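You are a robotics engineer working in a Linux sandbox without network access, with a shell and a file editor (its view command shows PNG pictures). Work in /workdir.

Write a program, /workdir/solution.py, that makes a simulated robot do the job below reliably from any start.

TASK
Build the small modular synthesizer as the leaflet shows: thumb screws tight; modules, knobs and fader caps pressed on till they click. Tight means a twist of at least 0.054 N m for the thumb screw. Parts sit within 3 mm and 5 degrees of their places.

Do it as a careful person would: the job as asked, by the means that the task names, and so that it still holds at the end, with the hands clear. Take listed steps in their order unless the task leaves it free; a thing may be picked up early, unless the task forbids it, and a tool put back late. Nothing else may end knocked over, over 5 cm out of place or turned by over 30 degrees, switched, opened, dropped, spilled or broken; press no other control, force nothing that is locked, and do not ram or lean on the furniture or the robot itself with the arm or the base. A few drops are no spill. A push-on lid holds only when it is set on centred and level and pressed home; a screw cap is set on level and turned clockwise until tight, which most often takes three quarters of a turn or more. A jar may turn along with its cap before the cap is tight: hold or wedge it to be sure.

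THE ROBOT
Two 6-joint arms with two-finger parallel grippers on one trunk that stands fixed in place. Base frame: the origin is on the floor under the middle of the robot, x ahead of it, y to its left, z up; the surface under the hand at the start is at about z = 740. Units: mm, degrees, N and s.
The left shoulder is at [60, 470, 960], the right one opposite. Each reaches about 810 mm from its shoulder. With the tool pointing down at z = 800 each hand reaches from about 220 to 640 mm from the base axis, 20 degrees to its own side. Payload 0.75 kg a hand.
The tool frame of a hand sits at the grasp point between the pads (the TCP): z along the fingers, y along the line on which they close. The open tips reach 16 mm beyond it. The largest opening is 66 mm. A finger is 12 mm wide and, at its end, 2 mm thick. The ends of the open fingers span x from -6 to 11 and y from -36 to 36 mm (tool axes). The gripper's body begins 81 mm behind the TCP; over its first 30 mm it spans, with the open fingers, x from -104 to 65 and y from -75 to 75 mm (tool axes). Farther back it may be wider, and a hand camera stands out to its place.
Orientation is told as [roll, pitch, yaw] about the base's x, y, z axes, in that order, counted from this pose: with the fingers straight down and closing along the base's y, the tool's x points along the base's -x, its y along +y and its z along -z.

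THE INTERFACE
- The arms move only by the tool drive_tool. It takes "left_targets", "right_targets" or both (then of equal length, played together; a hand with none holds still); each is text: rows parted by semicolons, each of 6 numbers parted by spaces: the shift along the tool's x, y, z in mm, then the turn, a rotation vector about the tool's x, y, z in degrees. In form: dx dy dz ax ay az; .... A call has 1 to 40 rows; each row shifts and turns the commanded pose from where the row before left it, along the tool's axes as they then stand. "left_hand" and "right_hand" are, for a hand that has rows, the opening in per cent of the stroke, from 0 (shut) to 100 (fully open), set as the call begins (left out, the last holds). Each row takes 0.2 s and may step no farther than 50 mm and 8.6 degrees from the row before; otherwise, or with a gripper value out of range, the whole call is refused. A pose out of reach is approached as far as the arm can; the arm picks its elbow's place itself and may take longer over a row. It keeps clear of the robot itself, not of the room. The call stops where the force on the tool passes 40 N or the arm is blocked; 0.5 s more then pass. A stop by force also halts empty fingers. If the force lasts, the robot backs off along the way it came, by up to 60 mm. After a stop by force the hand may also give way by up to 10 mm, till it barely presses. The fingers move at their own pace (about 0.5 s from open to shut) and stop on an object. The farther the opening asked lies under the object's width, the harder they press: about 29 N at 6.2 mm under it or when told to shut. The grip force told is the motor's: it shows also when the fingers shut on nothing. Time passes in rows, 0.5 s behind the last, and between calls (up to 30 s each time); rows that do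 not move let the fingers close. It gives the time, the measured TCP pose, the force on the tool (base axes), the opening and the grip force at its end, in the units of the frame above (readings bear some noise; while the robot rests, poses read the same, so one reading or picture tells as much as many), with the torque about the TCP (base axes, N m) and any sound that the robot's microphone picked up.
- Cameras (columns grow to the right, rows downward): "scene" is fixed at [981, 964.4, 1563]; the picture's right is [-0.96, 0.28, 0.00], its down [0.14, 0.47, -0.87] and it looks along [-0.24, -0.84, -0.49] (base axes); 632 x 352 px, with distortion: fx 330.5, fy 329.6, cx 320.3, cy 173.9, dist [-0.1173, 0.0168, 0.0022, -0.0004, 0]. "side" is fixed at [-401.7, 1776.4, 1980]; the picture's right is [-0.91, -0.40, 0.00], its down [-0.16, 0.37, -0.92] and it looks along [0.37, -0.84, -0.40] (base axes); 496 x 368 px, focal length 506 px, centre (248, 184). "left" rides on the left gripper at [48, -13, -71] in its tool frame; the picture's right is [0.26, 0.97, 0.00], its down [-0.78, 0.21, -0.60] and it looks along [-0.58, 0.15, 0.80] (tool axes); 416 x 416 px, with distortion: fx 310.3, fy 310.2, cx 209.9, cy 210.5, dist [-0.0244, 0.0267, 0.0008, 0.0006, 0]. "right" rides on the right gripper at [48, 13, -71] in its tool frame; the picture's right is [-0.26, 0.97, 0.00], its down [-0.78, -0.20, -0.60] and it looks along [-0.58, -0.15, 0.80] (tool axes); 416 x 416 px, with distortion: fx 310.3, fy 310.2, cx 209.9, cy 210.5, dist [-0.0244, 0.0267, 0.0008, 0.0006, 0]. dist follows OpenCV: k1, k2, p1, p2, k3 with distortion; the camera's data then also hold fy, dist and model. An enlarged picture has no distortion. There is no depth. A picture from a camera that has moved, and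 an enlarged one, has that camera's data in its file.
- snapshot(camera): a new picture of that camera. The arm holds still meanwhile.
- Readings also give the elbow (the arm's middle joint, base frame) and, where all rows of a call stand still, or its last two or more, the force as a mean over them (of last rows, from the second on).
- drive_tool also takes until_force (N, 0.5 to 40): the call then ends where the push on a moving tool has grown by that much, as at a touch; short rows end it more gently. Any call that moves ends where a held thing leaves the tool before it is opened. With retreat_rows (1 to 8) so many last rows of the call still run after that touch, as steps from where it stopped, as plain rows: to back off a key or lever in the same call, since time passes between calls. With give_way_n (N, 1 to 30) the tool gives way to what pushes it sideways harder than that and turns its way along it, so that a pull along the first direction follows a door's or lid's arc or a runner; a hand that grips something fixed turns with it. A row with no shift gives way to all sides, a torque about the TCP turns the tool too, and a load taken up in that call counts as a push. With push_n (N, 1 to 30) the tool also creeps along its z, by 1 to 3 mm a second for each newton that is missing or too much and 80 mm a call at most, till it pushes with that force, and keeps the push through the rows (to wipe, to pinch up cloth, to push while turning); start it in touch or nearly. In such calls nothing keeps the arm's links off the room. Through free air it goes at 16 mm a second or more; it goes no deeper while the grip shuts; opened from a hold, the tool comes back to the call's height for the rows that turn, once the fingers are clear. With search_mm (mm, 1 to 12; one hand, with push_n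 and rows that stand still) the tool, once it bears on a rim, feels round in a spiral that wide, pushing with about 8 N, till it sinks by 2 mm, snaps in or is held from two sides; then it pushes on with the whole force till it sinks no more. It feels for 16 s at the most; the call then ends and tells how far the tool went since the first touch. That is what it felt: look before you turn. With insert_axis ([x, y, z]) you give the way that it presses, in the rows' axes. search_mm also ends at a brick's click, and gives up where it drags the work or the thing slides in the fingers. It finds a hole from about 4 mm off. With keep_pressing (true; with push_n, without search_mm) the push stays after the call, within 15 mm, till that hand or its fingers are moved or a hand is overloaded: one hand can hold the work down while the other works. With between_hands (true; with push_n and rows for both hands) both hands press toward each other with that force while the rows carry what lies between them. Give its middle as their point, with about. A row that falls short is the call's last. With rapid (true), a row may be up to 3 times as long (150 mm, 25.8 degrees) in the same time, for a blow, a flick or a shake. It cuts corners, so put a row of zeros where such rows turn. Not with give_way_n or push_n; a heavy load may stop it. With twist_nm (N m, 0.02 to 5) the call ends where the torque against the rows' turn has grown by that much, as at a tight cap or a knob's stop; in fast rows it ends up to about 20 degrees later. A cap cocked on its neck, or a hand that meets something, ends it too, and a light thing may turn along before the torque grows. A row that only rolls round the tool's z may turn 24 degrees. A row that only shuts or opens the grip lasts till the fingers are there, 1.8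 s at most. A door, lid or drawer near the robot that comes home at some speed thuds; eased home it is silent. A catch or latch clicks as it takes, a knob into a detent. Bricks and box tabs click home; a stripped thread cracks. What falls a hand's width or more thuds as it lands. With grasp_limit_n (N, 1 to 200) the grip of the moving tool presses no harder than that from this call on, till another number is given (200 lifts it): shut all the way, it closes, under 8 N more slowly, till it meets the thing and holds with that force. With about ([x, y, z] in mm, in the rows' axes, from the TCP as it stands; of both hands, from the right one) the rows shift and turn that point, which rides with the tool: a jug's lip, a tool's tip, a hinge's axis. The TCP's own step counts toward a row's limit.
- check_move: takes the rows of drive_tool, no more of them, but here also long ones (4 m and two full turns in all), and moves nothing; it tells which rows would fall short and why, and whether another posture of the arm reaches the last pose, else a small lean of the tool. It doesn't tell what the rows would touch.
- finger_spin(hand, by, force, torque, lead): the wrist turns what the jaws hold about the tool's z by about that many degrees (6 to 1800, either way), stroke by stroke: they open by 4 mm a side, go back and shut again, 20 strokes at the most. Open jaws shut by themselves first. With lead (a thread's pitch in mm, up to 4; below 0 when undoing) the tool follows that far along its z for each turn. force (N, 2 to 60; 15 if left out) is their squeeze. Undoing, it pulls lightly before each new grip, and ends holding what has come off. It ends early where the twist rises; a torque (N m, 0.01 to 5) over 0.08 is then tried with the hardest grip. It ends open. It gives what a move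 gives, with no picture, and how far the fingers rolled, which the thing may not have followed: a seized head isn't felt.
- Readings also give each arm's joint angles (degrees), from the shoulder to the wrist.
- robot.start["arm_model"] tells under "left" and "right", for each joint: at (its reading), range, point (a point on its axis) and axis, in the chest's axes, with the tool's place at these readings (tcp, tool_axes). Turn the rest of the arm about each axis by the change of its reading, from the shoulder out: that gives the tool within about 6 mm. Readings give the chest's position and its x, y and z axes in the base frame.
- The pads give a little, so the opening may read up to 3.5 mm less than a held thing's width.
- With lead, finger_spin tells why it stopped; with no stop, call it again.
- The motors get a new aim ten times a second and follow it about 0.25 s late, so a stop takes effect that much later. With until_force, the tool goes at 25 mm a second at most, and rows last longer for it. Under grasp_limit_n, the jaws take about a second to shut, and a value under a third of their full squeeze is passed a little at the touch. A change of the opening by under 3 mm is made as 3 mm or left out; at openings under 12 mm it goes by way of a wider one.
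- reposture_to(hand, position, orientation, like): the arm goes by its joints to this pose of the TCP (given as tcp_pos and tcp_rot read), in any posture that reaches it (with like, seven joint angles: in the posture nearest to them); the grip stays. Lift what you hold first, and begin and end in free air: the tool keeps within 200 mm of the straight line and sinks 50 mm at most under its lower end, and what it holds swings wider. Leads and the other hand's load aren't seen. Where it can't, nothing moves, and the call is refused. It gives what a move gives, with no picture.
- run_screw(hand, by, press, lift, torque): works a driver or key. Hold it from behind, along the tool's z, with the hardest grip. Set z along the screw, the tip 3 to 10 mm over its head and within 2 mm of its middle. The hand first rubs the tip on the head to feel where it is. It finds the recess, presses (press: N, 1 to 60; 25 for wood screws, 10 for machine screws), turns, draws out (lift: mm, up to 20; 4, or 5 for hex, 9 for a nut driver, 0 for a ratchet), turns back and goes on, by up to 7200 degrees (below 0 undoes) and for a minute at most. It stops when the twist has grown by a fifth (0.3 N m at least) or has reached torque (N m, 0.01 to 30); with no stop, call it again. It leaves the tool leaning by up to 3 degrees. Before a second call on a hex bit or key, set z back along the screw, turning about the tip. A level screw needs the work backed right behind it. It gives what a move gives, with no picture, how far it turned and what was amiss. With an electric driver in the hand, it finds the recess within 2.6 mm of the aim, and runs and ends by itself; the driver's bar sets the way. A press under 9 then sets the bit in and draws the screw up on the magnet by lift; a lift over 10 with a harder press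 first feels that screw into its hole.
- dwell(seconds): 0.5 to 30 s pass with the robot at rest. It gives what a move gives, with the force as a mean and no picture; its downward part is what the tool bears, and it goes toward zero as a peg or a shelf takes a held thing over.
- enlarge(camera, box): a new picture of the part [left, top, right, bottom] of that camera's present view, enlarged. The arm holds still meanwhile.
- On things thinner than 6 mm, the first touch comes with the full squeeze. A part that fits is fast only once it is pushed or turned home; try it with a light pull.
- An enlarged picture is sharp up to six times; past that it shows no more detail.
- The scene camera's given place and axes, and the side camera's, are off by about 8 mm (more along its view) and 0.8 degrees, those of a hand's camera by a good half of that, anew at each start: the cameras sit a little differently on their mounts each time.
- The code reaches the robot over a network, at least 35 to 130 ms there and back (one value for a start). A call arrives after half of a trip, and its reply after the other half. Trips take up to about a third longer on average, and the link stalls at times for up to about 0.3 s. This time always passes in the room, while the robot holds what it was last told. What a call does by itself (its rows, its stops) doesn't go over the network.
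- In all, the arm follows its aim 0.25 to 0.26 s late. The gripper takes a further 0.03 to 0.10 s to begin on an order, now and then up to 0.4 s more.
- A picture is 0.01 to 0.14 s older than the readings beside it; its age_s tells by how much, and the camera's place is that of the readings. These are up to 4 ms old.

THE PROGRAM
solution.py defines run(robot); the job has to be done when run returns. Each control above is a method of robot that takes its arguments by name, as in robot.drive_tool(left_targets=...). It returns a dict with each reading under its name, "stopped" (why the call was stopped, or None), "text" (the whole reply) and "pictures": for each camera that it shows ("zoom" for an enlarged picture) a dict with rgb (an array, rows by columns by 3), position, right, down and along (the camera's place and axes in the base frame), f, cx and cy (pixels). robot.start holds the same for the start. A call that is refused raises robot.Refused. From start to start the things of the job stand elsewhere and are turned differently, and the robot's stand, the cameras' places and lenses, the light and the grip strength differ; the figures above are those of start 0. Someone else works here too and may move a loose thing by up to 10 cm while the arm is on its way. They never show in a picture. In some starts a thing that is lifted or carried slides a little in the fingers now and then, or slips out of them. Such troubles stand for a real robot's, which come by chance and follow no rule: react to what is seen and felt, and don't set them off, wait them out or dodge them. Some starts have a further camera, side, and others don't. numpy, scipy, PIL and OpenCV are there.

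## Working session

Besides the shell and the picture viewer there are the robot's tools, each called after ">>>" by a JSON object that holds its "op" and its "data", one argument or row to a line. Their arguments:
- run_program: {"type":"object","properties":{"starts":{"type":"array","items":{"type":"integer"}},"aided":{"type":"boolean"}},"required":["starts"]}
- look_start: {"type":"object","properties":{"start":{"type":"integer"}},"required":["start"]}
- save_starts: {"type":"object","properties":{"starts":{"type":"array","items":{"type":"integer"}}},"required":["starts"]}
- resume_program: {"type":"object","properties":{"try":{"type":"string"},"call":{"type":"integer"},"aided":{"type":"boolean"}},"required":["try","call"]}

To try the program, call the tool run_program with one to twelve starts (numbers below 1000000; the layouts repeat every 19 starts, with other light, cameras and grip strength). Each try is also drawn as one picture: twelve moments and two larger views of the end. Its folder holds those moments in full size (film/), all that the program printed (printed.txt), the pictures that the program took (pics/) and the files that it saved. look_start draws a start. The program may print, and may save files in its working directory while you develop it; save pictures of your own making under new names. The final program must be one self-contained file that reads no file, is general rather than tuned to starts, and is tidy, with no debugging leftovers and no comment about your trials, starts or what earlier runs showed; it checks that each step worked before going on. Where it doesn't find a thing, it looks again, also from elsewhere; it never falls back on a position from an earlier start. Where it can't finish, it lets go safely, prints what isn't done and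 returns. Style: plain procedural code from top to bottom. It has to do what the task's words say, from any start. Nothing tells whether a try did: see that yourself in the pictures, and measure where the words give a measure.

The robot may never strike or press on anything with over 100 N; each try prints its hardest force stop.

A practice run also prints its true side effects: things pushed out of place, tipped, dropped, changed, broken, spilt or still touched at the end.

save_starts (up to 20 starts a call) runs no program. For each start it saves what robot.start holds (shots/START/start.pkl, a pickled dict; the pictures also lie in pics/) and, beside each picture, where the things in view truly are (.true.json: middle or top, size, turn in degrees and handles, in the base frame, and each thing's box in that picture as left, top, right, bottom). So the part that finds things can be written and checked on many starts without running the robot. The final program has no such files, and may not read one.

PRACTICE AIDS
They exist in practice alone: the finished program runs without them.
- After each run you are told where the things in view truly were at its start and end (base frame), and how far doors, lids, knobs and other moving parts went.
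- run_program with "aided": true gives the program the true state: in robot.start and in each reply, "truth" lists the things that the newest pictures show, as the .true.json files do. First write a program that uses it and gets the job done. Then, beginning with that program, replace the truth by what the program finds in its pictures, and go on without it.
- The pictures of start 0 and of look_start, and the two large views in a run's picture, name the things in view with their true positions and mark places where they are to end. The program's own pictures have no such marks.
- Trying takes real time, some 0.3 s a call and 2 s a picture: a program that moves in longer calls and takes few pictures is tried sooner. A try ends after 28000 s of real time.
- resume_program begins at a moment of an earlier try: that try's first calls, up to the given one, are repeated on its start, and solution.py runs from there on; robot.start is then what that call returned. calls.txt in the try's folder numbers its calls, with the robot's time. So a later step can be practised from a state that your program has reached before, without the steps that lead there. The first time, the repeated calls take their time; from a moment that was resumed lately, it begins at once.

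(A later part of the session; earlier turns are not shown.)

>>> {"op": "run_program", "data": {
  "starts": [0]
}}

```text
start 0: the program ran to its end; ended at 73 s after 38 calls; force stops 0; side effects: none; picture: runs/009_start0/film.png
truly, at the start (base frame, mm): small synthesizer case middle [456.0, 41.0, 762.0], turned -92.0 degrees; walnut cheek middle [438.0, -255.0, 772.0], turned 0.0 degrees; walnut cheek middle [498.0, -255.0, 772.0], turned 0.0 degrees; oscillator module middle [329.0, 330.0, 773.0], turned 0.0 degrees; filter module middle [462.0, 330.0, 773.0], turned 0.0 degrees; envelope module middle [526.0, 330.0, 773.0], turned 0.0 degrees; mixer module middle [260.0, 330.0, 773.0], turned 0.0 degrees; output module middle [398.0, 330.0, 773.0], turned 0.0 degrees; thumb screw middle [408.0, -211.0, 755.0], turned 62.0 degrees; thumb screw middle [352.0, -325.0, 755.0], turned 138.0 degrees; thumb screw middle [375.0, -255.0, 763.0], turned -90.0 degrees; thumb screw middle [375.0, -291.0, 763.0], turned -90.0 degrees; thumb screw middle [406.0, -294.0, 755.0], turned 37.0 degrees; blue topped knob middle [339.0, -368.0, 748.0], turned 80.0 degrees; yellow topped knob middle [320.0, -330.0, 757.0], turned -90.0 degrees; knob board middle [380.0, -255.0, 750.0], turned -90.0 degrees
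truly, at the end (base frame, mm): small synthesizer case middle [456.0, 41.0, 762.0], turned -92.0 degrees; walnut cheek middle [438.0, -255.0, 772.0], turned 0.0 degrees; walnut cheek middle [498.0, -255.0, 772.0], turned 0.0 degrees; oscillator module middle [329.0, 330.0, 773.0], turned 0.0 degrees; filter module middle [462.0, 330.0, 773.0], turned 0.0 degrees; envelope module middle [526.0, 330.0, 773.0], turned 0.0 degrees; mixer module middle [260.0, 330.0, 773.0], turned 0.0 degrees; output module middle [398.0, 330.0, 773.0], turned 0.0 degrees; yellow patch lead middle [691.0, -310.0, 748.0]; module holder middle [395.0, 330.0, 757.0], turned 0.0 degrees; knob board middle [380.0, -255.0, 750.0], turned -90.0 degrees; black cable mat middle [730.0, -335.0, 742.0], turned -90.0 degrees; green patch lead middle [769.0, -310.0, 748.0]; synthesizer leaflet middle [707.0, 42.0, 873.0], turned -97.0 degrees; red patch lead middle [692.0, 380.0, 748.0]; grey cable mat middle [730.0, 405.0, 742.0], turned -90.0 degrees
```

```bash
cd /workdir; tail -n +3 runs/009_start0/log.txt
```

```text
h   57  -15 -101  -24   92   39 |  4.2  1.7  6.4 ||   22  -62   22  -45  103   55 | -4.0 -0.3  2.7 ||
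h   56  -14 -100  -24   91   39 |  4.1  1.7  6.2 ||   22  -61   20  -45  102   55 | -3.8 -0.3  2.8 ||
A   29  -37  -62  -33   -7   12 |  3.8 -1.4  6.3 ||    3  -74    5  -45    7   -3 |  0.4 -0.4  6.7 ||
A   25  -71  -18  -44   -7    7 |  1.9 -0.7  6.9 ||   -4  -37  -18  -17    2   12 |  1.5 -0.2  4.8 ||
A   14  -61    5  -52  -48    3 |  1.2 -1.6  4.8 ||   38  -37    5  -42  -25   24 | -0.5  2.9  3.7 ||
A    6  -54  -22  -58  -20   -5 |  1.0 -2.6  5.7 ||  -10  -19  -36  -23   -4   -6 |  2.7 -0.4  4.3 ||
h    5  -54  -19  -58  -20   -5 |  0.8 -2.5  5.5 ||  -11  -17  -35  -16   -3   -5 |  2.5 -0.4  4.0 ||
h    5  -51  -17  -58  -18   -5 |  0.7 -2.4  5.2 ||  -10  -15  -31  -16   -5   -5 |  2.4 -0.3  3.6 ||
H    6  -46   -4  -50  -12   -6 |  0.2 -1.6  4.1 ||   -9  -11  -13  -14   -2   -5 |  1.3 -0.7  2.0 ||
B    0  108    3  -39   53   28 | -3.4  1.0 -9.1 ||    4  157  -18   23   65  -27 | -3.0 -0.3 -15.2 ||
B    3  138  -15  -19   41   -8 | -2.0  1.1 -10.7 ||  -10  147  -17   36   65  -36 | -2.4 -1.3 -14.3 ||
B  -15  107   32  -30   31  -20 | -4.6  0.8 -10.5 ||  -13  204  -85   35  103  -36 | -0.8 -0.8 -16.2 ||
B  -11  142   10  -21   21   20 | -3.4  0.5 -12.3 ||   15  155   -6   14   45   -5 | -3.4  0.4 -15.5 ||
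h  -10  141    5  -25   22   21 | -3.2  0.4 -12.0 ||   12  154  -13   17   46  -16 | -3.1  0.4 -15.0 ||
h  -11  136    2  -22   22   20 | -3.0  0.3 -11.4 ||   10  149  -16   16   47  -17 | -2.7  0.3 -14.3 ||
H  -13  125  -10  -27   19   20 | -2.5 -0.6 -9.9 ||    7  136  -24   24   35  -17 | -1.8  0.6 -12.3 ||
A   -4  -32  -38  -53  -41  -10 |  1.6 -4.0  4.6 ||   12  -60  -48  -42   52   -4 |  1.2  1.1  8.1 ||
A   41  -14 -107  -51   44   21 |  4.3 -1.2  6.6 ||   14  -56  -45  -46   35   21 |  1.4  1.2  7.8 ||
A   13  -36  -70  -58   -8   13 |  2.8 -3.3  6.6 ||  -33    5  -78   24   15  -65 |  4.5 -0.9  4.3 ||
   0   13  -36  -64  -58   -9   13 |  2.6 -3.2  6.3 ||  -32   15  -78   23   25  -59 |  4.1 -1.0  3.2 ||
   0   14  -33  -58  -58  -10   13 |  2.4 -2.9  5.7 ||  -32   16  -77   23   25  -59 |  4.0 -1.0  3.0 ||
  20   12  -24  -51  -22   31   32 |  1.6 -0.9  4.6 ||  -30   16  -77   15   64    4 |  2.9 -1.4  2.3 ||
  40   13  -23  -49  -22   31   42 |  1.5 -0.8  4.4 ||  -14   18  -78   14   64   31 |  2.3 -0.1  2.1 ||
 -40   15  -19  -16  -67  -39   31 |  1.3 -2.2  2.4 ||  -15   16  -74   14   28  -53 |  3.1  0.2  2.7 ||
 -40   15  -18  -14  -67  -40   31 |  1.2 -2.2  2.2 ||  -15   15  -68   14   24  -53 |  3.0  0.1  2.5 ||
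  40   13  -19  -11  -12  -11   51 |  1.4 -0.2  2.1 ||   -1   19  -53    4   57   73 |  0.8  0.4  0.6 ||
  40   14  -19   -9  -12  -11   51 |  1.3 -0.1  2.0 ||   -1   20  -53    4   66   73 |  0.5  0.3  0.3 ||
 -20   13  -15  -11  -28   -1   -6 |  0.7 -0.4  1.9 ||   -1   19  -45    5   36  -38 |  1.0  0.5  0.4 ||
 -20   12  -14  -12  -29   -2   -7 |  0.7 -0.5  1.8 ||   -1   21  -45    4   37  -38 |  0.9  0.4  0.2 ||
  40   13  -14  -11  -21   31   52 |  0.0  0.5  1.8 ||   -2   24  -47   54   46  -14 |  0.4  1.2  0.0 ||
   0   13  -14  -11  -21   31   32 |  0.0  0.5  1.8 ||   -1   26  -45   25   45  -15 |  0.5  0.7 -0.4 ||
R  -19    6 -137  -40   40  -40 |  2.4 -5.8  6.3 ||  -37    0 -112    3   62  -66 |  5.1 -1.4  6.1 ||
R   18  -21 -122  -59   47   20 |  3.5 -3.4  7.9 ||   -8  -16  -35   27   -3  -23 |  2.0  0.7  4.0 ||
R  -22    8 -110  -49   -8  -10 |  2.4 -6.5  4.8 ||  -23   16 -107   25   25  -75 |  5.0  0.5  5.0 ||
A  -17   46 -148  -58   -7   -7 |  3.6 -7.3  3.5 ||   -4   37  -83   14   -1  -34 |  3.7  1.6  1.8 ||
A   -6   28 -107  -61   -8    9 |  2.7 -5.5  3.0 ||  -12  -30 -115   -5   76  -45 |  4.1  0.7  9.1 ||
```

```bash
cd /workdir && ls -R . | head -100 && wc -l src/* dev/* solution.py
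```

```text
.:
dev
lsthings.py
m.py
pics
runs
shots
solution.py
src
start0
v

./dev:
base0.py
t1.py
t2.py
t3.py
v0.py
x0.py

./pics:

./runs:
002_start3
003_start0
004_start1
004_start2
004_start3
004_start4
004_start5
004_start6
004_start7
004_start8
004_start9
005_start10
005_start11
005_start12
005_start13
005_start14
005_start15
005_start16
005_start17
005_start18
006_start0
007_start0
007_start12
007_start3
008_start0
008_start7
009_start0

./runs/002_start3:
pics

./runs/002_start3/pics:
000_left.json
000_left.png
000_right.json
000_right.png
000_scene.json
000_scene.png
000_side.json
000_side.png

./runs/003_start0:
calls.txt
film
film.png
pics
printed.txt
solution.py

./runs/003_start0/film:
00_0s.png
01_0s.png
02_0s.png
03_6s.png
04_6s.png
05_6s.png
06_6s.png
07_6s.png
08_6s.png
09_8s.png
10_8s.png
11_8s.png

./runs/003_start0/pics:
000_left.json
000_left.png
000_right.json
000_right.png
000_scene.json
000_scene.png
000_side.json
000_side.png
002_left.json
002_left.png
003_zoom.json
003_zoom.png
    8 src/00_head.py
  194 src/10_geometry.py
   27 dev/base0.py
   14 dev/t1.py
   11 dev/t2.py
   19 dev/t3.py
   72 dev/v0.py
   81 dev/x0.py
   99 solution.py
  525 total
```

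```bash
cd /workdir && cat src/00_head.py src/10_geometry.py dev/x0.py dev/v0.py dev/t1.py m.py lsthings.py
```

```text
"""Builds the small modular synthesizer: cheeks, modules, thumb screws, knobs and fader caps."""
import itertools

import cv2
import numpy as np
from scipy.spatial.distance import cdist
from scipy.spatial.transform import Rotation

# ---------------------------------------------------------------- poses

DEG = np.pi / 180
X, Y, Z = np.eye(3)
inv = np.linalg.inv
norm = np.linalg.norm


def unit(v):
    return v / np.maximum(norm(v, axis=-1, keepdims=True), 1e-9)


def turn(vector):
    """The rotation matrix of a rotation vector in degrees."""
    return cv2.Rodrigues(np.asarray(vector, float) * DEG)[0]


def turn_of(R):
    """The rotation vector, in degrees, of a rotation or a pose (or of a stack of them)."""
    return Rotation.from_matrix(R[..., :3, :3]).as_rotvec(degrees=True)


def angle_between(a, b):
    return np.arccos(np.clip(np.sum(unit(a) * unit(b), -1), -1, 1)) / DEG


def pose(R=np.eye(3), at=(0, 0, 0)):
    T = np.zeros(np.broadcast_shapes(np.shape(R)[:-2], np.shape(at)[:-1]) + (4, 4))
    T[..., :3, :3], T[..., :3, 3], T[..., 3, 3] = R, at, 1
    return T


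def shifted(T, by):
    return pose(at=by) @ T


def nudged(T, step):
    """T shifted by step[:3] and turned about its own origin by step[3:]."""
    return pose(turn(step[3:]) @ T[:3, :3], T[:3, 3] + step[:3])


def step_between(A, B):
    """The step that nudges pose A to pose B."""
    return np.r_[B[:3, 3] - A[:3, 3], turn_of(B[:3, :3] @ A[:3, :3].T)]


def apply(T, points):
    """Points (or one point) carried by a pose, or by each pose of a stack."""
    points = np.asarray(points, float)
    if points.ndim == 1:
        return T[..., :3, :3] @ points + T[..., :3, 3]
    return points @ np.swapaxes(T[..., :3, :3], -1, -2) + T[..., None, :3, 3]


def about(axis, degrees):
    """Rotations about coordinate axis 0, 1 or 2, for one angle or an array of angles."""
    a = np.asarray(degrees, float) * DEG
    i, j = (axis + 1) % 3, (axis + 2) % 3
    R = np.zeros(a.shape + (3, 3))
    R[..., axis, axis] = 1
    R[..., i, i] = R[..., j, j] = np.cos(a)
    R[..., j, i], R[..., i, j] = np.sin(a), -np.sin(a)
    return R


def heading(v):
    return np.arctan2(v[..., 1], v[..., 0]) / DEG


# ---------------------------------------------------------------- solids

PAINT = {
    'table': (170, 140, 95), 'board': (92, 104, 116), 'walnut': (104, 74, 62), 'beech': (165, 140, 100),
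    'black': (44, 45, 48), 'hole': (25, 25, 25), 'rail': (165, 170, 178), 'steel': (165, 165, 165),
    'pcb': (48, 92, 62), 'holder': (95, 102, 112), 'finger': (42, 42, 44), 'mat': (80, 82, 90),
    'red': (172, 62, 58), 'blue': (58, 92, 160), 'yellow': (195, 168, 58), 'green': (62, 130, 80),
    'white': (200, 200, 195),
}
PAINTS = list(PAINT)
PAINT_RGB = np.array(list(PAINT.values()), float)
BLOCK_FACES = [(0, 1, 3, 2), (4, 6, 7, 5), (0, 4, 5, 1), (2, 3, 7, 6), (0, 2, 6, 4), (1, 5, 7, 3)]
BLOCK_EDGES = [(a, a | bit) for a in range(8) for bit in (1, 2, 4) if not a & bit]


def box(paint, xs, ys, zs, blur=0.15):
    """A block. blur tells, in mm, how well a picture's edges follow its own; None: not at all."""
    corners = np.array(list(itertools.product(sorted(xs), sorted(ys), sorted(zs))), float)
    return {'paint': paint, 'corners': corners, 'radius': 0, 'blur': blur}


def rod(paint, x, y, radius, zs, blur=0.15):
    return {**box(paint, span(x, 2 * radius), span(y, 2 * radius), zs, blur), 'radius': radius}


def wedge(paint, low, high, blur=0.15):
    """A block that tapers between two sections, each (xs, ys, z)."""
    corners = [(sorted(xs)[i], sorted(ys)[j], z) for i in (0, 1) for j in (0, 1) for xs, ys, z in (low, high)]
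    return {'paint': paint, 'corners': np.array(corners, float), 'radius': 0, 'blur': blur}


def span(middle, size):
    return middle - size / 2, middle + size / 2


def edge_marks(solid):
    """Rows of point, direction and radius along a solid's edges; a radius marks a rod's outline."""
    corners, radius, marks = solid['corners'], solid['radius'], []

    def along(a, b, offset=0):
        count = int(np.clip(1.6 * norm(b - a) ** 0.55, 0, 40)) if norm(b - a) > 2.5 else 0
        marks.extend([*(a + (b - a) * (i + 1) / (count + 1)), *unit(b - a), offset] for i in range(count))

    if radius:
        low, high = corners[::2].mean(0), corners[1::2].mean(0)
        for end in (low, high) if high[2] - low[2] > 0.5 else (high,):
            for R in about(2, np.linspace(0, 360, 2 * int(4 + radius), endpoint=False)):
                marks.append([*(end + radius * R[:, 0]), *R[:, 1], 0])
        along(low, high, radius)
        along(low, high, -radius)
    else:
        flat = corners[1, 2] - corners[0, 2] < 0.5
        for a, b in BLOCK_EDGES:
            if a % 2 or not flat:
                along(corners[a], corners[b])
    return marks


def shape(solids):
    """Solids gathered in arrays: their faces as planes and their edges as marks."""
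    corners = np.array([s['corners'] for s in solids])
    quads = corners[:, BLOCK_FACES]
    normals = unit(np.cross(quads[:, :, 2] - quads[:, :, 0], quads[:, :, 3] - quads[:, :, 1]))
    centre = corners.mean(1)
    marks = [m + [i, s['blur']] for i, s in enumerate(solids) if s['blur'] for m in edge_marks(s)]
    return {'corners': corners, 'normals': normals, 'offsets': np.sum(normals * quads.mean(2), -1),
            'centre': centre, 'extent': norm(corners - centre[:, None], axis=-1).max(1),
            'radius': np.array([s['radius'] for s in solids], float),
            'paint': np.array([PAINTS.index(s['paint']) for s in solids]),
            'marks': np.array(marks, float).reshape(-1, 9)}


def scenery(placed):
    """The solids of (shape, pose) pairs, all in one frame."""
    pieces = []
    for owner, (form, T) in enumerate(placed):
        normals, count = form['normals'] @ T[:3, :3].T, len(form['paint'])
        pieces.append({'normals': normals, 'offsets': form['offsets'] + normals @ T[:3, 3],
                       'centre': apply(T, form['centre']), 'axis': np.tile(T[:3, 2], (count, 1)),
                       'owner': np.full(count, owner), 'index': np.arange(count),
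                       'extent': form['extent'], 'radius': form['radius'], 'paint': form['paint']})
    return {key: np.concatenate([piece[key] for piece in pieces]) for key in pieces[0]}


def cast(scene, eye, rays):
    """For unit rays from eye: the distance to the first solid, that solid (or -1) and its normal."""
    towards = scene['centre'] - eye
    ahead = rays @ towards.T
    ray, solid = np.nonzero(np.sum(towards ** 2, 1) - np.maximum(ahead, 0) ** 2 < scene['extent'] ** 2)
    normals = scene['normals'][solid]
    slope = np.einsum('nij,nj->ni', normals, rays[ray]) + 1e-12
    reach = (scene['offsets'] - scene['normals'] @ eye)[solid] / slope
    entries = np.where(slope < 0, reach, -1e9)
    face, rows = entries.argmax(1), np.arange(len(ray))
    enter, leave, normal = entries[rows, face], np.where(slope > 0, reach, 1e9).min(1), normals[rows, face]
    k = np.flatnonzero((scene['radius'][solid] > 0) & (enter < leave))
    axis, start, way = scene['axis'][solid[k]], -towards[solid[k]], rays[ray[k]]
    start, way = (v - axis * np.sum(v * axis, 1, keepdims=True) for v in (start, way))
    a, b = np.sum(way ** 2, 1) + 1e-12, np.sum(way * start, 1)
    inside = b * b - a * (np.sum(start ** 2, 1) - scene['radius'][solid[k]] ** 2)
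    root = np.sqrt(np.maximum(inside, 0))
    near = (-b - root) / a
    normal[k] = np.where((near > enter[k])[:, None], unit(start + way * near[:, None]), normal[k])
    enter[k] = np.maximum(enter[k], near)
    leave[k] = np.where(inside > 0, np.minimum(leave[k], (root - b) / a), -1e9)
    hits = np.flatnonzero((enter < leave) & (enter > 0))
    hits = hits[np.argsort(-enter[hits])]
    depth, first, facing = np.full(len(rays), 1e5), np.full(len(rays), -1), np.tile(Z, (len(rays), 1))
    depth[ray[hits]], first[ray[hits]], facing[ray[hits]] = enter[hits], solid[hits], normal[hits]
    return depth, first, facing


def clearance(scene, points, limit=30.0):
    """About how far each point is from the nearest solid, up to limit."""
    flat = points.reshape(-1, 3)
    point, solid = np.nonzero(cdist(flat, scene['centre']) < scene['extent'] + limit)
    beyond = np.einsum('nij,nj->ni', scene['normals'][solid], flat[point]) - scene['offsets'][solid]
    k = np.flatnonzero(scene['radius'][solid] > 0)
    radial = norm(np.cross(flat[point[k]] - scene['centre'][solid[k]], scene['axis'][solid[k]]), axis=1)
    beyond[k, 0], beyond[k, 1:4] = radial - scene['radius'][solid[k]], -1e3
    gaps = np.full(len(flat), limit)
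    np.minimum.at(gaps, point, norm(np.maximum(beyond, 0), axis=1) + np.minimum(beyond.max(1), 0))
    return gaps.reshape(points.shape[:-1])


import numpy as np, cv2, pickle, time
from scipy.spatial.transform import Rotation
DOWN=np.diag([-1.,1,-1])
SHOULDER={'left':np.array([60.,470,960]),'right':np.array([60.,-470,960])}
MIRROR={'left':np.array([-1,1,1,-1,1,-1.]),'right':np.ones(6)}
UPPER=np.array([59.55,0,300.]); FORE=300.; HAND=199.7
FLANGE=np.array([[0,0,1.],[0,1,0],[-1,0,0]])
def rot(ax,d):
    c,s=np.cos(np.radians(d)),np.sin(np.radians(d))
    return np.array({'x':[[1,0,0],[0,c,-s],[0,s,c]],'y':[[c,0,s],[0,1,0],[-s,0,c]],'z':[[c,-s,0],[s,c,0],[0,0,1]]}[ax])
def pose(R=np.eye(3),p=(0,0,0)):
    T=np.eye(4);T[:3,:3]=R;T[:3,3]=p;return T
inv=np.linalg.inv
def rpy(r,p,y): return rot('z',y)@rot('y',p)@rot('x',r)@DOWN
def fk(h,q):
    A=rot('z',q[0])@rot('y',q[1]); B=A@rot('y',q[2]-90); C=B@rot('x',q[3])@rot('y',q[4])@rot('x',q[5])
    return pose(C@FLANGE,SHOULDER[h]+A@UPPER+B[:,0]*FORE+C[:,0]*HAND)
def ik(h,T):
    w=T[:3,3]-HAND*T[:3,2]-SHOULDER[h]; r=np.hypot(*w[:2]); d=np.linalg.norm(w); U=np.linalg.norm(UPPER)
    if d>U+FORE-1: return None
    q0=np.degrees(np.arctan2(w[1],w[0])); a=np.degrees(np.arccos((U*U+d*d-FORE**2)/(2*U*d))); b=np.degrees(np.arccos((d*d-U*U-FORE**2)/(2*U*FORE)))
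    off=np.degrees(np.arctan2(UPPER[0],UPPER[2]))
    q1=np.degrees(np.arctan2(r,w[2]))-a-off; q2=b+off
    M=(rot('z',q0)@rot('y',q1+q2-90)).T@T[:3,:3]@FLANGE.T
    return np.array([q0,q1,q2,np.degrees(np.arctan2(M[1,0],-M[2,0])),np.degrees(np.arccos(M[0,0])),np.degrees(np.arctan2(M[0,1],M[0,2]))])
S={'log':[]}
LOG=open('log.txt','w')
def log(*a): print(*a,file=LOG,flush=True)
def meas(h): return pose(rpy(*S['last'][h+'_tcp_rot']),S['last'][h+'_tcp_pos'])
def joints(h): return np.delete(S['last'][h+'_joint angles'],2)*MIRROR[h]
def init(robot):
    S['robot']=robot; S['last']=robot.start; S['cmd']={h:meas(h) for h in('left','right')}
def rv(R): return Rotation.from_matrix(R).as_rotvec(degrees=True)
def drive(h,Ts,grip=None,**kw):
    rows=[];P=S['cmd'][h]
    for T in Ts:
        D=inv(P)@T; rows.append(np.r_[D[:3,3],rv(D[:3,:3])]); P=T
    a={h+'_targets':'; '.join(' '.join('%.4f'%v for v in r) for r in rows)}
    if grip is not None: a[h+'_hand']=grip
    t0=time.time()
    r=S['robot'].drive_tool(**a,**kw); S['last']=r; S['cmd'][h]=P; M=meas(h)
    log('t=%.1f real %.2f'%(r['time'],time.time()-t0),h[0],'cmd',P[:3,3].round(1),'err',(M-P)[:3,3].round(1),'dq',(ik(h,M)-ik(h,P)).round(2),'F',r[h+'_ft_force'],'w',r[h+'_gripper_width'],r[h+'_grip_force'],r['stopped'] or '',*[l for l in r['text'].split('\n') if not l.startswith(('left_','right_','time','chest','head','left joints','right joints'))])
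    return r
def jgo(h,T,grip=None,still=0):
    qa,qb=ik(h,S['cmd'][h]),ik(h,T)
    for n in range(1,200):
        Ts=[fk(h,qa+(qb-qa)*i/n) for i in range(n+1)]
        if all(np.linalg.norm((b-a)[:3,3])<45 and np.linalg.norm(rv(a[:3,:3].T@b[:3,:3]))<8.3 for a,b in zip(Ts,Ts[1:])): break
    Ts=Ts[1:]+[T]*still
    while Ts: r=drive(h,Ts[:40],grip); Ts=Ts[40:]
    return r
def line(h,T,n=1,grip=None,still=0,**kw):
    P=S['cmd'][h]; v=rv(P[:3,:3].T@T[:3,:3])
    return drive(h,[pose(P[:3,:3]@Rotation.from_rotvec(v*i/n,degrees=True).as_matrix(),P[:3,3]+(T-P)[:3,3]*i/n) for i in range(1,n+1)]+[T]*still,grip,**kw)
def shift(h,d,n=1,**kw): return line(h,pose(p=d)@S['cmd'][h],n,**kw)
def snap(h,box=None,tag=''):
    t0=time.time()
    r=S['robot'].snapshot(camera=h) if box is None else S['robot'].enlarge(camera=h,box=box)
    p=r['pictures'][h if box is None else 'zoom']
    if h in SHOULDER: p.update(hand=h,tool=meas(h),q=joints(h),cmd=S['cmd'][h],width=S['last'][h+'_gripper_width'])
    p.update(truth=r.get('truth'),tag=tag,box=box)
    n=len(S['log']); S['log'].append(0); pickle.dump(p,open('p%03d.pkl'%n,'wb')); cv2.imwrite('p%03d.png'%n,p['rgb'][...,::-1])
    log('pic',n,tag,'real %.2f'%(time.time()-t0)); return p
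def view(h,pt,dist,lean,yaw=0):
    """tool pose whose camera sees pt at dist; lean>0 leans the fingers outward."""
    pt=np.array(pt,float); az=np.degrees(np.arctan2(*(pt-SHOULDER[h])[1::-1]))
    R=rot('z',az+yaw)@rot('y',-lean)@DOWN; s=1 if h=='right' else -1
    c=np.array([48,13*s,-71.]); a=np.array([-.58,-.15*s,.8])
    return pose(R,pt-R@(c+a*dist))
def qbest(h):
    q=joints(h); M=meas(h); T=fk(h,q); J=np.array([np.r_[(fk(h,q+e*.01)-T)[:3,3],rv(fk(h,q+e*.01)[:3,:3]@T[:3,:3].T)]*100 for e in np.eye(6)]).T
    r=np.r_[(M-T)[:3,3],rv(M[:3,:3]@T[:3,:3].T)]; W=1/np.array([.08]*3+[.04]*3)**2
    return q+np.linalg.solve((J.T*W)@J+np.eye(6)/.035**2,J.T@(W*r))
def both(Q):
    a={}
    for h,qs in Q.items():
        rows=[];P=S['cmd'][h]
        for q in qs:
            T=fk(h,q); D=inv(P)@T; rows.append(np.r_[D[:3,3],rv(D[:3,:3])]); P=T
        a[h+'_targets']='; '.join(' '.join('%.4f'%v for v in r) for r in rows); S['cmd'][h]=P
    S['last']=S['robot'].drive_tool(**a)
exec(open('/workdir/src/00_head.py').read()); exec(open('/workdir/src/10_geometry.py').read())
import json,pickle,glob
def prep(p):
    K=np.array([[p['f'],0,p['cx']],[0,p.get('fy',p['f']),p['cy']],[0,0,1]]); K[:2,2]-=0.5
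    rgb=p['rgb']
    if 'dist' in p:
        m=cv2.initUndistortRectifyMap(K,np.array(p['dist'],float),None,K,rgb.shape[1::-1],cv2.CV_32FC1); rgb=cv2.remap(rgb,*m,cv2.INTER_CUBIC,borderMode=cv2.BORDER_REPLICATE)
    R=Rotation.from_matrix(np.c_[p['right'],p['down'],p['along']]).as_matrix()
    return {**p,'K':K,'raw':rgb,'rgb':cv2.GaussianBlur(rgb.astype(np.float32),(0,0),0.7),'cam':pose(R,p['position']),'cam0':pose(R,p['position'])}
def load(f):
    if f.endswith('.pkl'): return prep(pickle.load(open(f,'rb')))
    p=json.load(open(f[:-4]+'.json')); p['rgb']=cv2.imread(f)[...,::-1].copy(); return prep(p)
def project(view,P):
    c=(P-view['cam'][:3,3])@view['cam'][:3,:3]; z=np.maximum(c[...,2:],1)
    return c[...,:2]/z*np.diag(view['K'])[:2]+view['K'][:2,2]
def rays_of(view,uv):
    d=(uv-view['K'][:2,2])/np.diag(view['K'])[:2]
    return unit(d@view['cam'][:3,:2].T+view['cam'][:3,2])
def sample(im,uv): return cv2.remap(im,uv.astype(np.float32),None,cv2.INTER_LINEAR,borderMode=cv2.BORDER_REPLICATE)
def shade(scene,first,facing): return PAINT_RGB[scene['paint'][first]]*(0.55+0.45*np.clip(facing[:,2:],-0.3,1))
def visible_edges(view,placed):
    scene=scenery(placed); eye=view['cam'][:3,3]
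    rows=np.concatenate([np.c_[apply(T,f['marks'][:,:3]),f['marks'][:,3:6]@T[:3,:3].T,f['marks'][:,6:],np.full(len(f['marks']),i),np.arange(len(f['marks']))] for i,(f,T) in enumerate(placed)])
    across=np.cross(rows[:,3:6],unit(rows[:,:3]-eye)); ok=norm(across,axis=1)>0.2; across=unit(across)
    P=rows[:,:3]+across*rows[:,6:7]*(1+0.5*(rows[:,6:7]/norm(np.cross(rows[:,3:6],rows[:,:3]-eye),axis=1,keepdims=True))**2); across=unit(np.cross(rows[:,3:6],P-eye)); uv=project(view,P)
    ok&=np.all((uv>3)&(uv<np.array(view['rgb'].shape[1::-1])-4),1)
    rows,across,P,uv=rows[ok],across[ok],P[ok],uv[ok]; n=len(P); dist=norm(P-eye,axis=1)
    depth,first,facing=cast(scene,eye,unit(np.r_[P-0.06*across,P+0.06*across]-eye))
    col=shade(scene,first,facing).reshape(2,n,3); first=first.reshape(2,n); depth=depth.reshape(2,n)
    own=(scene['owner'][first]==rows[:,9])&(scene['index'][first]==rows[:,7])&(first>=0)
    ok=own.any(0)&(depth.min(0)>dist-1.0)&(norm(np.log(col[1]/col[0]),axis=1)>0.2)
    t=unit(project(view,P+0.1*rows[:,3:6])-uv); nrm=np.c_[-t[:,1],t[:,0]]
    sc=np.sum((project(view,P+0.1*across)-uv)*nrm,1)*10; nrm*=np.sign(sc)[:,None]
    e=dict(P=P,uv=uv,across=across,normal=nrm,scale=abs(sc),A=col[0],B=col[1],owner=rows[:,9].astype(int),blur=rows[:,8],mark=rows[:,10].astype(int),solid=rows[:,7].astype(int),pa=scene['paint'][first[0]],pb=scene['paint'][first[1]],rad=rows[:,6])
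    return {k:v[ok] for k,v in e.items()}
def find_edges(view,e,reach):
    s=np.arange(-reach-2,reach+3); t=e['normal'][:,::-1]*[-1,1]
    uv=e['uv'][:,None]+s[:,None]*e['normal'][:,None]
    prof=sum(sample(view['rgb'],uv+k*t[:,None]) for k in(-1.5,0,1.5))/3
    d=np.log(e['B']/e['A']); d-=0.75*d.mean(1,keepdims=True); w=unit(d)/unit(e['A']+e['B'])
    g=np.einsum('nsc,nc->ns',prof[:,2:]-prof[:,:-2],w)/2
    lum=cv2.blur(norm(prof,axis=2),(9,1),borderType=cv2.BORDER_REPLICATE)[:,2:-2]+25
    a,b,c=g[:,:-2],g[:,1:-1],g[:,2:]
    st=np.where((b>a)&(b>=c),b/lum,0); st[st<np.maximum(0.025,0.35*st.max(1,keepdims=True))]=0
    at=s[2:-2]+0.5*(a-c)/np.minimum(a-2*b+c,-1e-6)
    k=np.argsort(-st,1)[:,:3]
    return np.take_along_axis(at,k,1),np.take_along_axis(st,k,1)
def fit_cam(view,placed,sig=(6,6,6,4,4,4),reaches=(20,12,6,3),use=None):
    c0=view['cam'].copy()
    for reach in reaches:
        e=visible_edges(view,placed); at,st=find_edges(view,e,reach)
        J=-np.c_[e['across'],np.cross(e['P']-view['cam'][:3,3],e['across'])*DEG]*e['scale'][:,None]
        x=np.zeros(6); x0=step_between(view['cam'],c0); Pi=np.diag(1/np.array(sig,float)**2); sg=np.hypot(0.4,e['blur']*e['scale'])
        for it in range(8):
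            wd=np.hypot(sg*1.5,reach*0.6*0.7**it)
            r=at-(J@x)[:,None]; like=np.sqrt(st)/(1+(r/wd[:,None])**2)**2; k=like.argmax(1); i=np.arange(len(k))
            r=r[i,k]; w=(st[i,k]>0)/(1+(r/wd)**2)**2/wd**2
            if use is not None: w*=np.isin(e['owner'],use)
            x+=np.linalg.solve((J.T*w)@J+Pi,J.T@(w*r)+Pi@(x0-x))
        view['cam']=nudged(view['cam'],x)
    e.update(r=r,w=w,J=J,found=e['uv']+at[i,k][:,None]*e['normal'],ok=(st[i,k]>0)&(abs(r)<2.5*sg)); return e
def overlay(view,placed,z=2,e=None):
    im=cv2.resize(view['raw'],None,fx=z,fy=z,interpolation=cv2.INTER_CUBIC)[...,::-1].copy()
    for u in visible_edges(view,placed)['uv']: cv2.circle(im,tuple(np.round(((u+.5)*z-.5)*16).astype(int)),14,(255,0,255),-1,cv2.LINE_AA,4)
    return im
def rectify(view,T,z,xs,ys,res=4):
    gx,gy=np.meshgrid(np.arange(xs[0],xs[1],1/res),np.arange(ys[1],ys[0],-1/res))
    im=sample(view['raw'],project(view,apply(T,np.stack([gx,gy,gx*0+z],-1))))[...,::-1].copy()
    for x in range(int(np.ceil(xs[0]/10))*10,xs[1],10):
        for y in range(int(np.ceil(ys[0]/10))*10,ys[1],10): cv2.circle(im,(int((x-xs[0])*res),int((ys[1]-y)*res)),2 if x%50==0 and y%50==0 else 1,(255,0,255),-1)
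    return im
TABLE=shape([box('table',(-500,1500),(-1500,1500),(700,740),None)])
exec(open('/workdir/dev/v0.py').read())
board=shape([box('board',(-145,145),(-100,100),(0,9)),box('walnut',span(-5,22),(-98,98),(9,21))]+[rod('hole',-5,y,2.2,(21,21.02)) for y in(-72,-36,0,36,72)]+[box('walnut',span(x,16),(-70,70),(9,55)) for x in(58,118)])
out=[]
v=load('runs/003_start0/pics/016_right.png'); B=pose(at=(380,-255,740)); pl=[(TABLE,pose()),(board,B)]
e=fit_cam(v,pl,reaches=(30,20,12,6,3)); print(step_between(v['cam0'],v['cam']),e['ok'].mean()); out.append(overlay(v,pl))
W=dict(green=(46,260),red=(60,329),white=(50,398),blue=(46,462),yellow=(50,526))
pl=[(TABLE,pose())]+[(shape([box(c,span(0,w),(-64,64),(-2,0))]),pose(at=(x,330,776))) for c,(w,x) in W.items()]
v=load('runs/006_start0/p076.pkl'); e=fit_cam(v,pl,reaches=(30,20,12,6,3)); print(step_between(v['cam0'],v['cam']),e['ok'].mean()); out.append(overlay(v,pl))
r1=rectify(v,pose(at=(400,330,776)),0,(-208,208),(-80,80))
case=shape([box('black',(-149,149),(-70,70),(0,4)),box('black',(-132,132),(-70,70),(4,34)),box('rail',(-132,132),(-70,-48),(34,44)),box('rail',(-132,132),(48,70),(34,44))])
C=pose(about(2,-78),(474,35,740)); pl=[(TABLE,pose()),(case,C)]
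v=load('runs/004_start1/pics/004_left.png'); e=fit_cam(v,pl,reaches=(30,20,12,6,3)); print(step_between(v['cam0'],v['cam']),e['ok'].mean())
r2=rectify(v,C,44,(-208,208),(-80,80))
cv2.imwrite('v/a.png',np.vstack([np.hstack(out),r1,r2]))
#!/usr/bin/env python3
"""montage: m.py out cols size files..."""
import sys
from PIL import Image, ImageDraw
out,cols,size=sys.argv[1],int(sys.argv[2]),int(sys.argv[3]); fs=sys.argv[4:]
ims=[Image.open(f).convert('RGB') for f in fs]
h=max(int(size*i.size[1]/i.size[0]) for i in ims)
W=Image.new('RGB',(size*cols,h*((len(fs)+cols-1)//cols)))
for i,(f,im) in enumerate(zip(fs,ims)):
    im=im.resize((size,int(size*im.size[1]/im.size[0])),Image.LANCZOS); ImageDraw.Draw(im).text((2,2),'/'.join(f.split('/')[-3::2]),fill=(255,255,0))
    W.paste(im,((i%cols)*size,(i//cols)*h))
W.save(out)
import json,glob,sys,pickle
for s in map(int,sys.argv[1:]):
    print('---',s)
    st=pickle.load(open(f'shots/{s}/start.pkl','rb'))
    print(list(st['pictures']),st['left_tcp_pos'],st['right_tcp_pos'],st['chest position'],st['pictures']['scene']['position'],st['pictures']['scene']['rgb'].shape,st['pictures']['left']['rgb'].shape,st['pictures']['left']['f'])
    seen=set()
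    for f in glob.glob(f'shots/{s}/pics/*.true.json'):
        for t in json.load(open(f))['things']:
            k=(t['name'],tuple(t['centre']))
            if k in seen: continue
            seen.add(k)
            print('  ',t['name'],t['centre'],t['size'],t['yaw'],t['tilt'],{a:b for a,b in t.items() if a not in('name','centre','size','yaw','tilt','box','foot_top_z')} or '')
```

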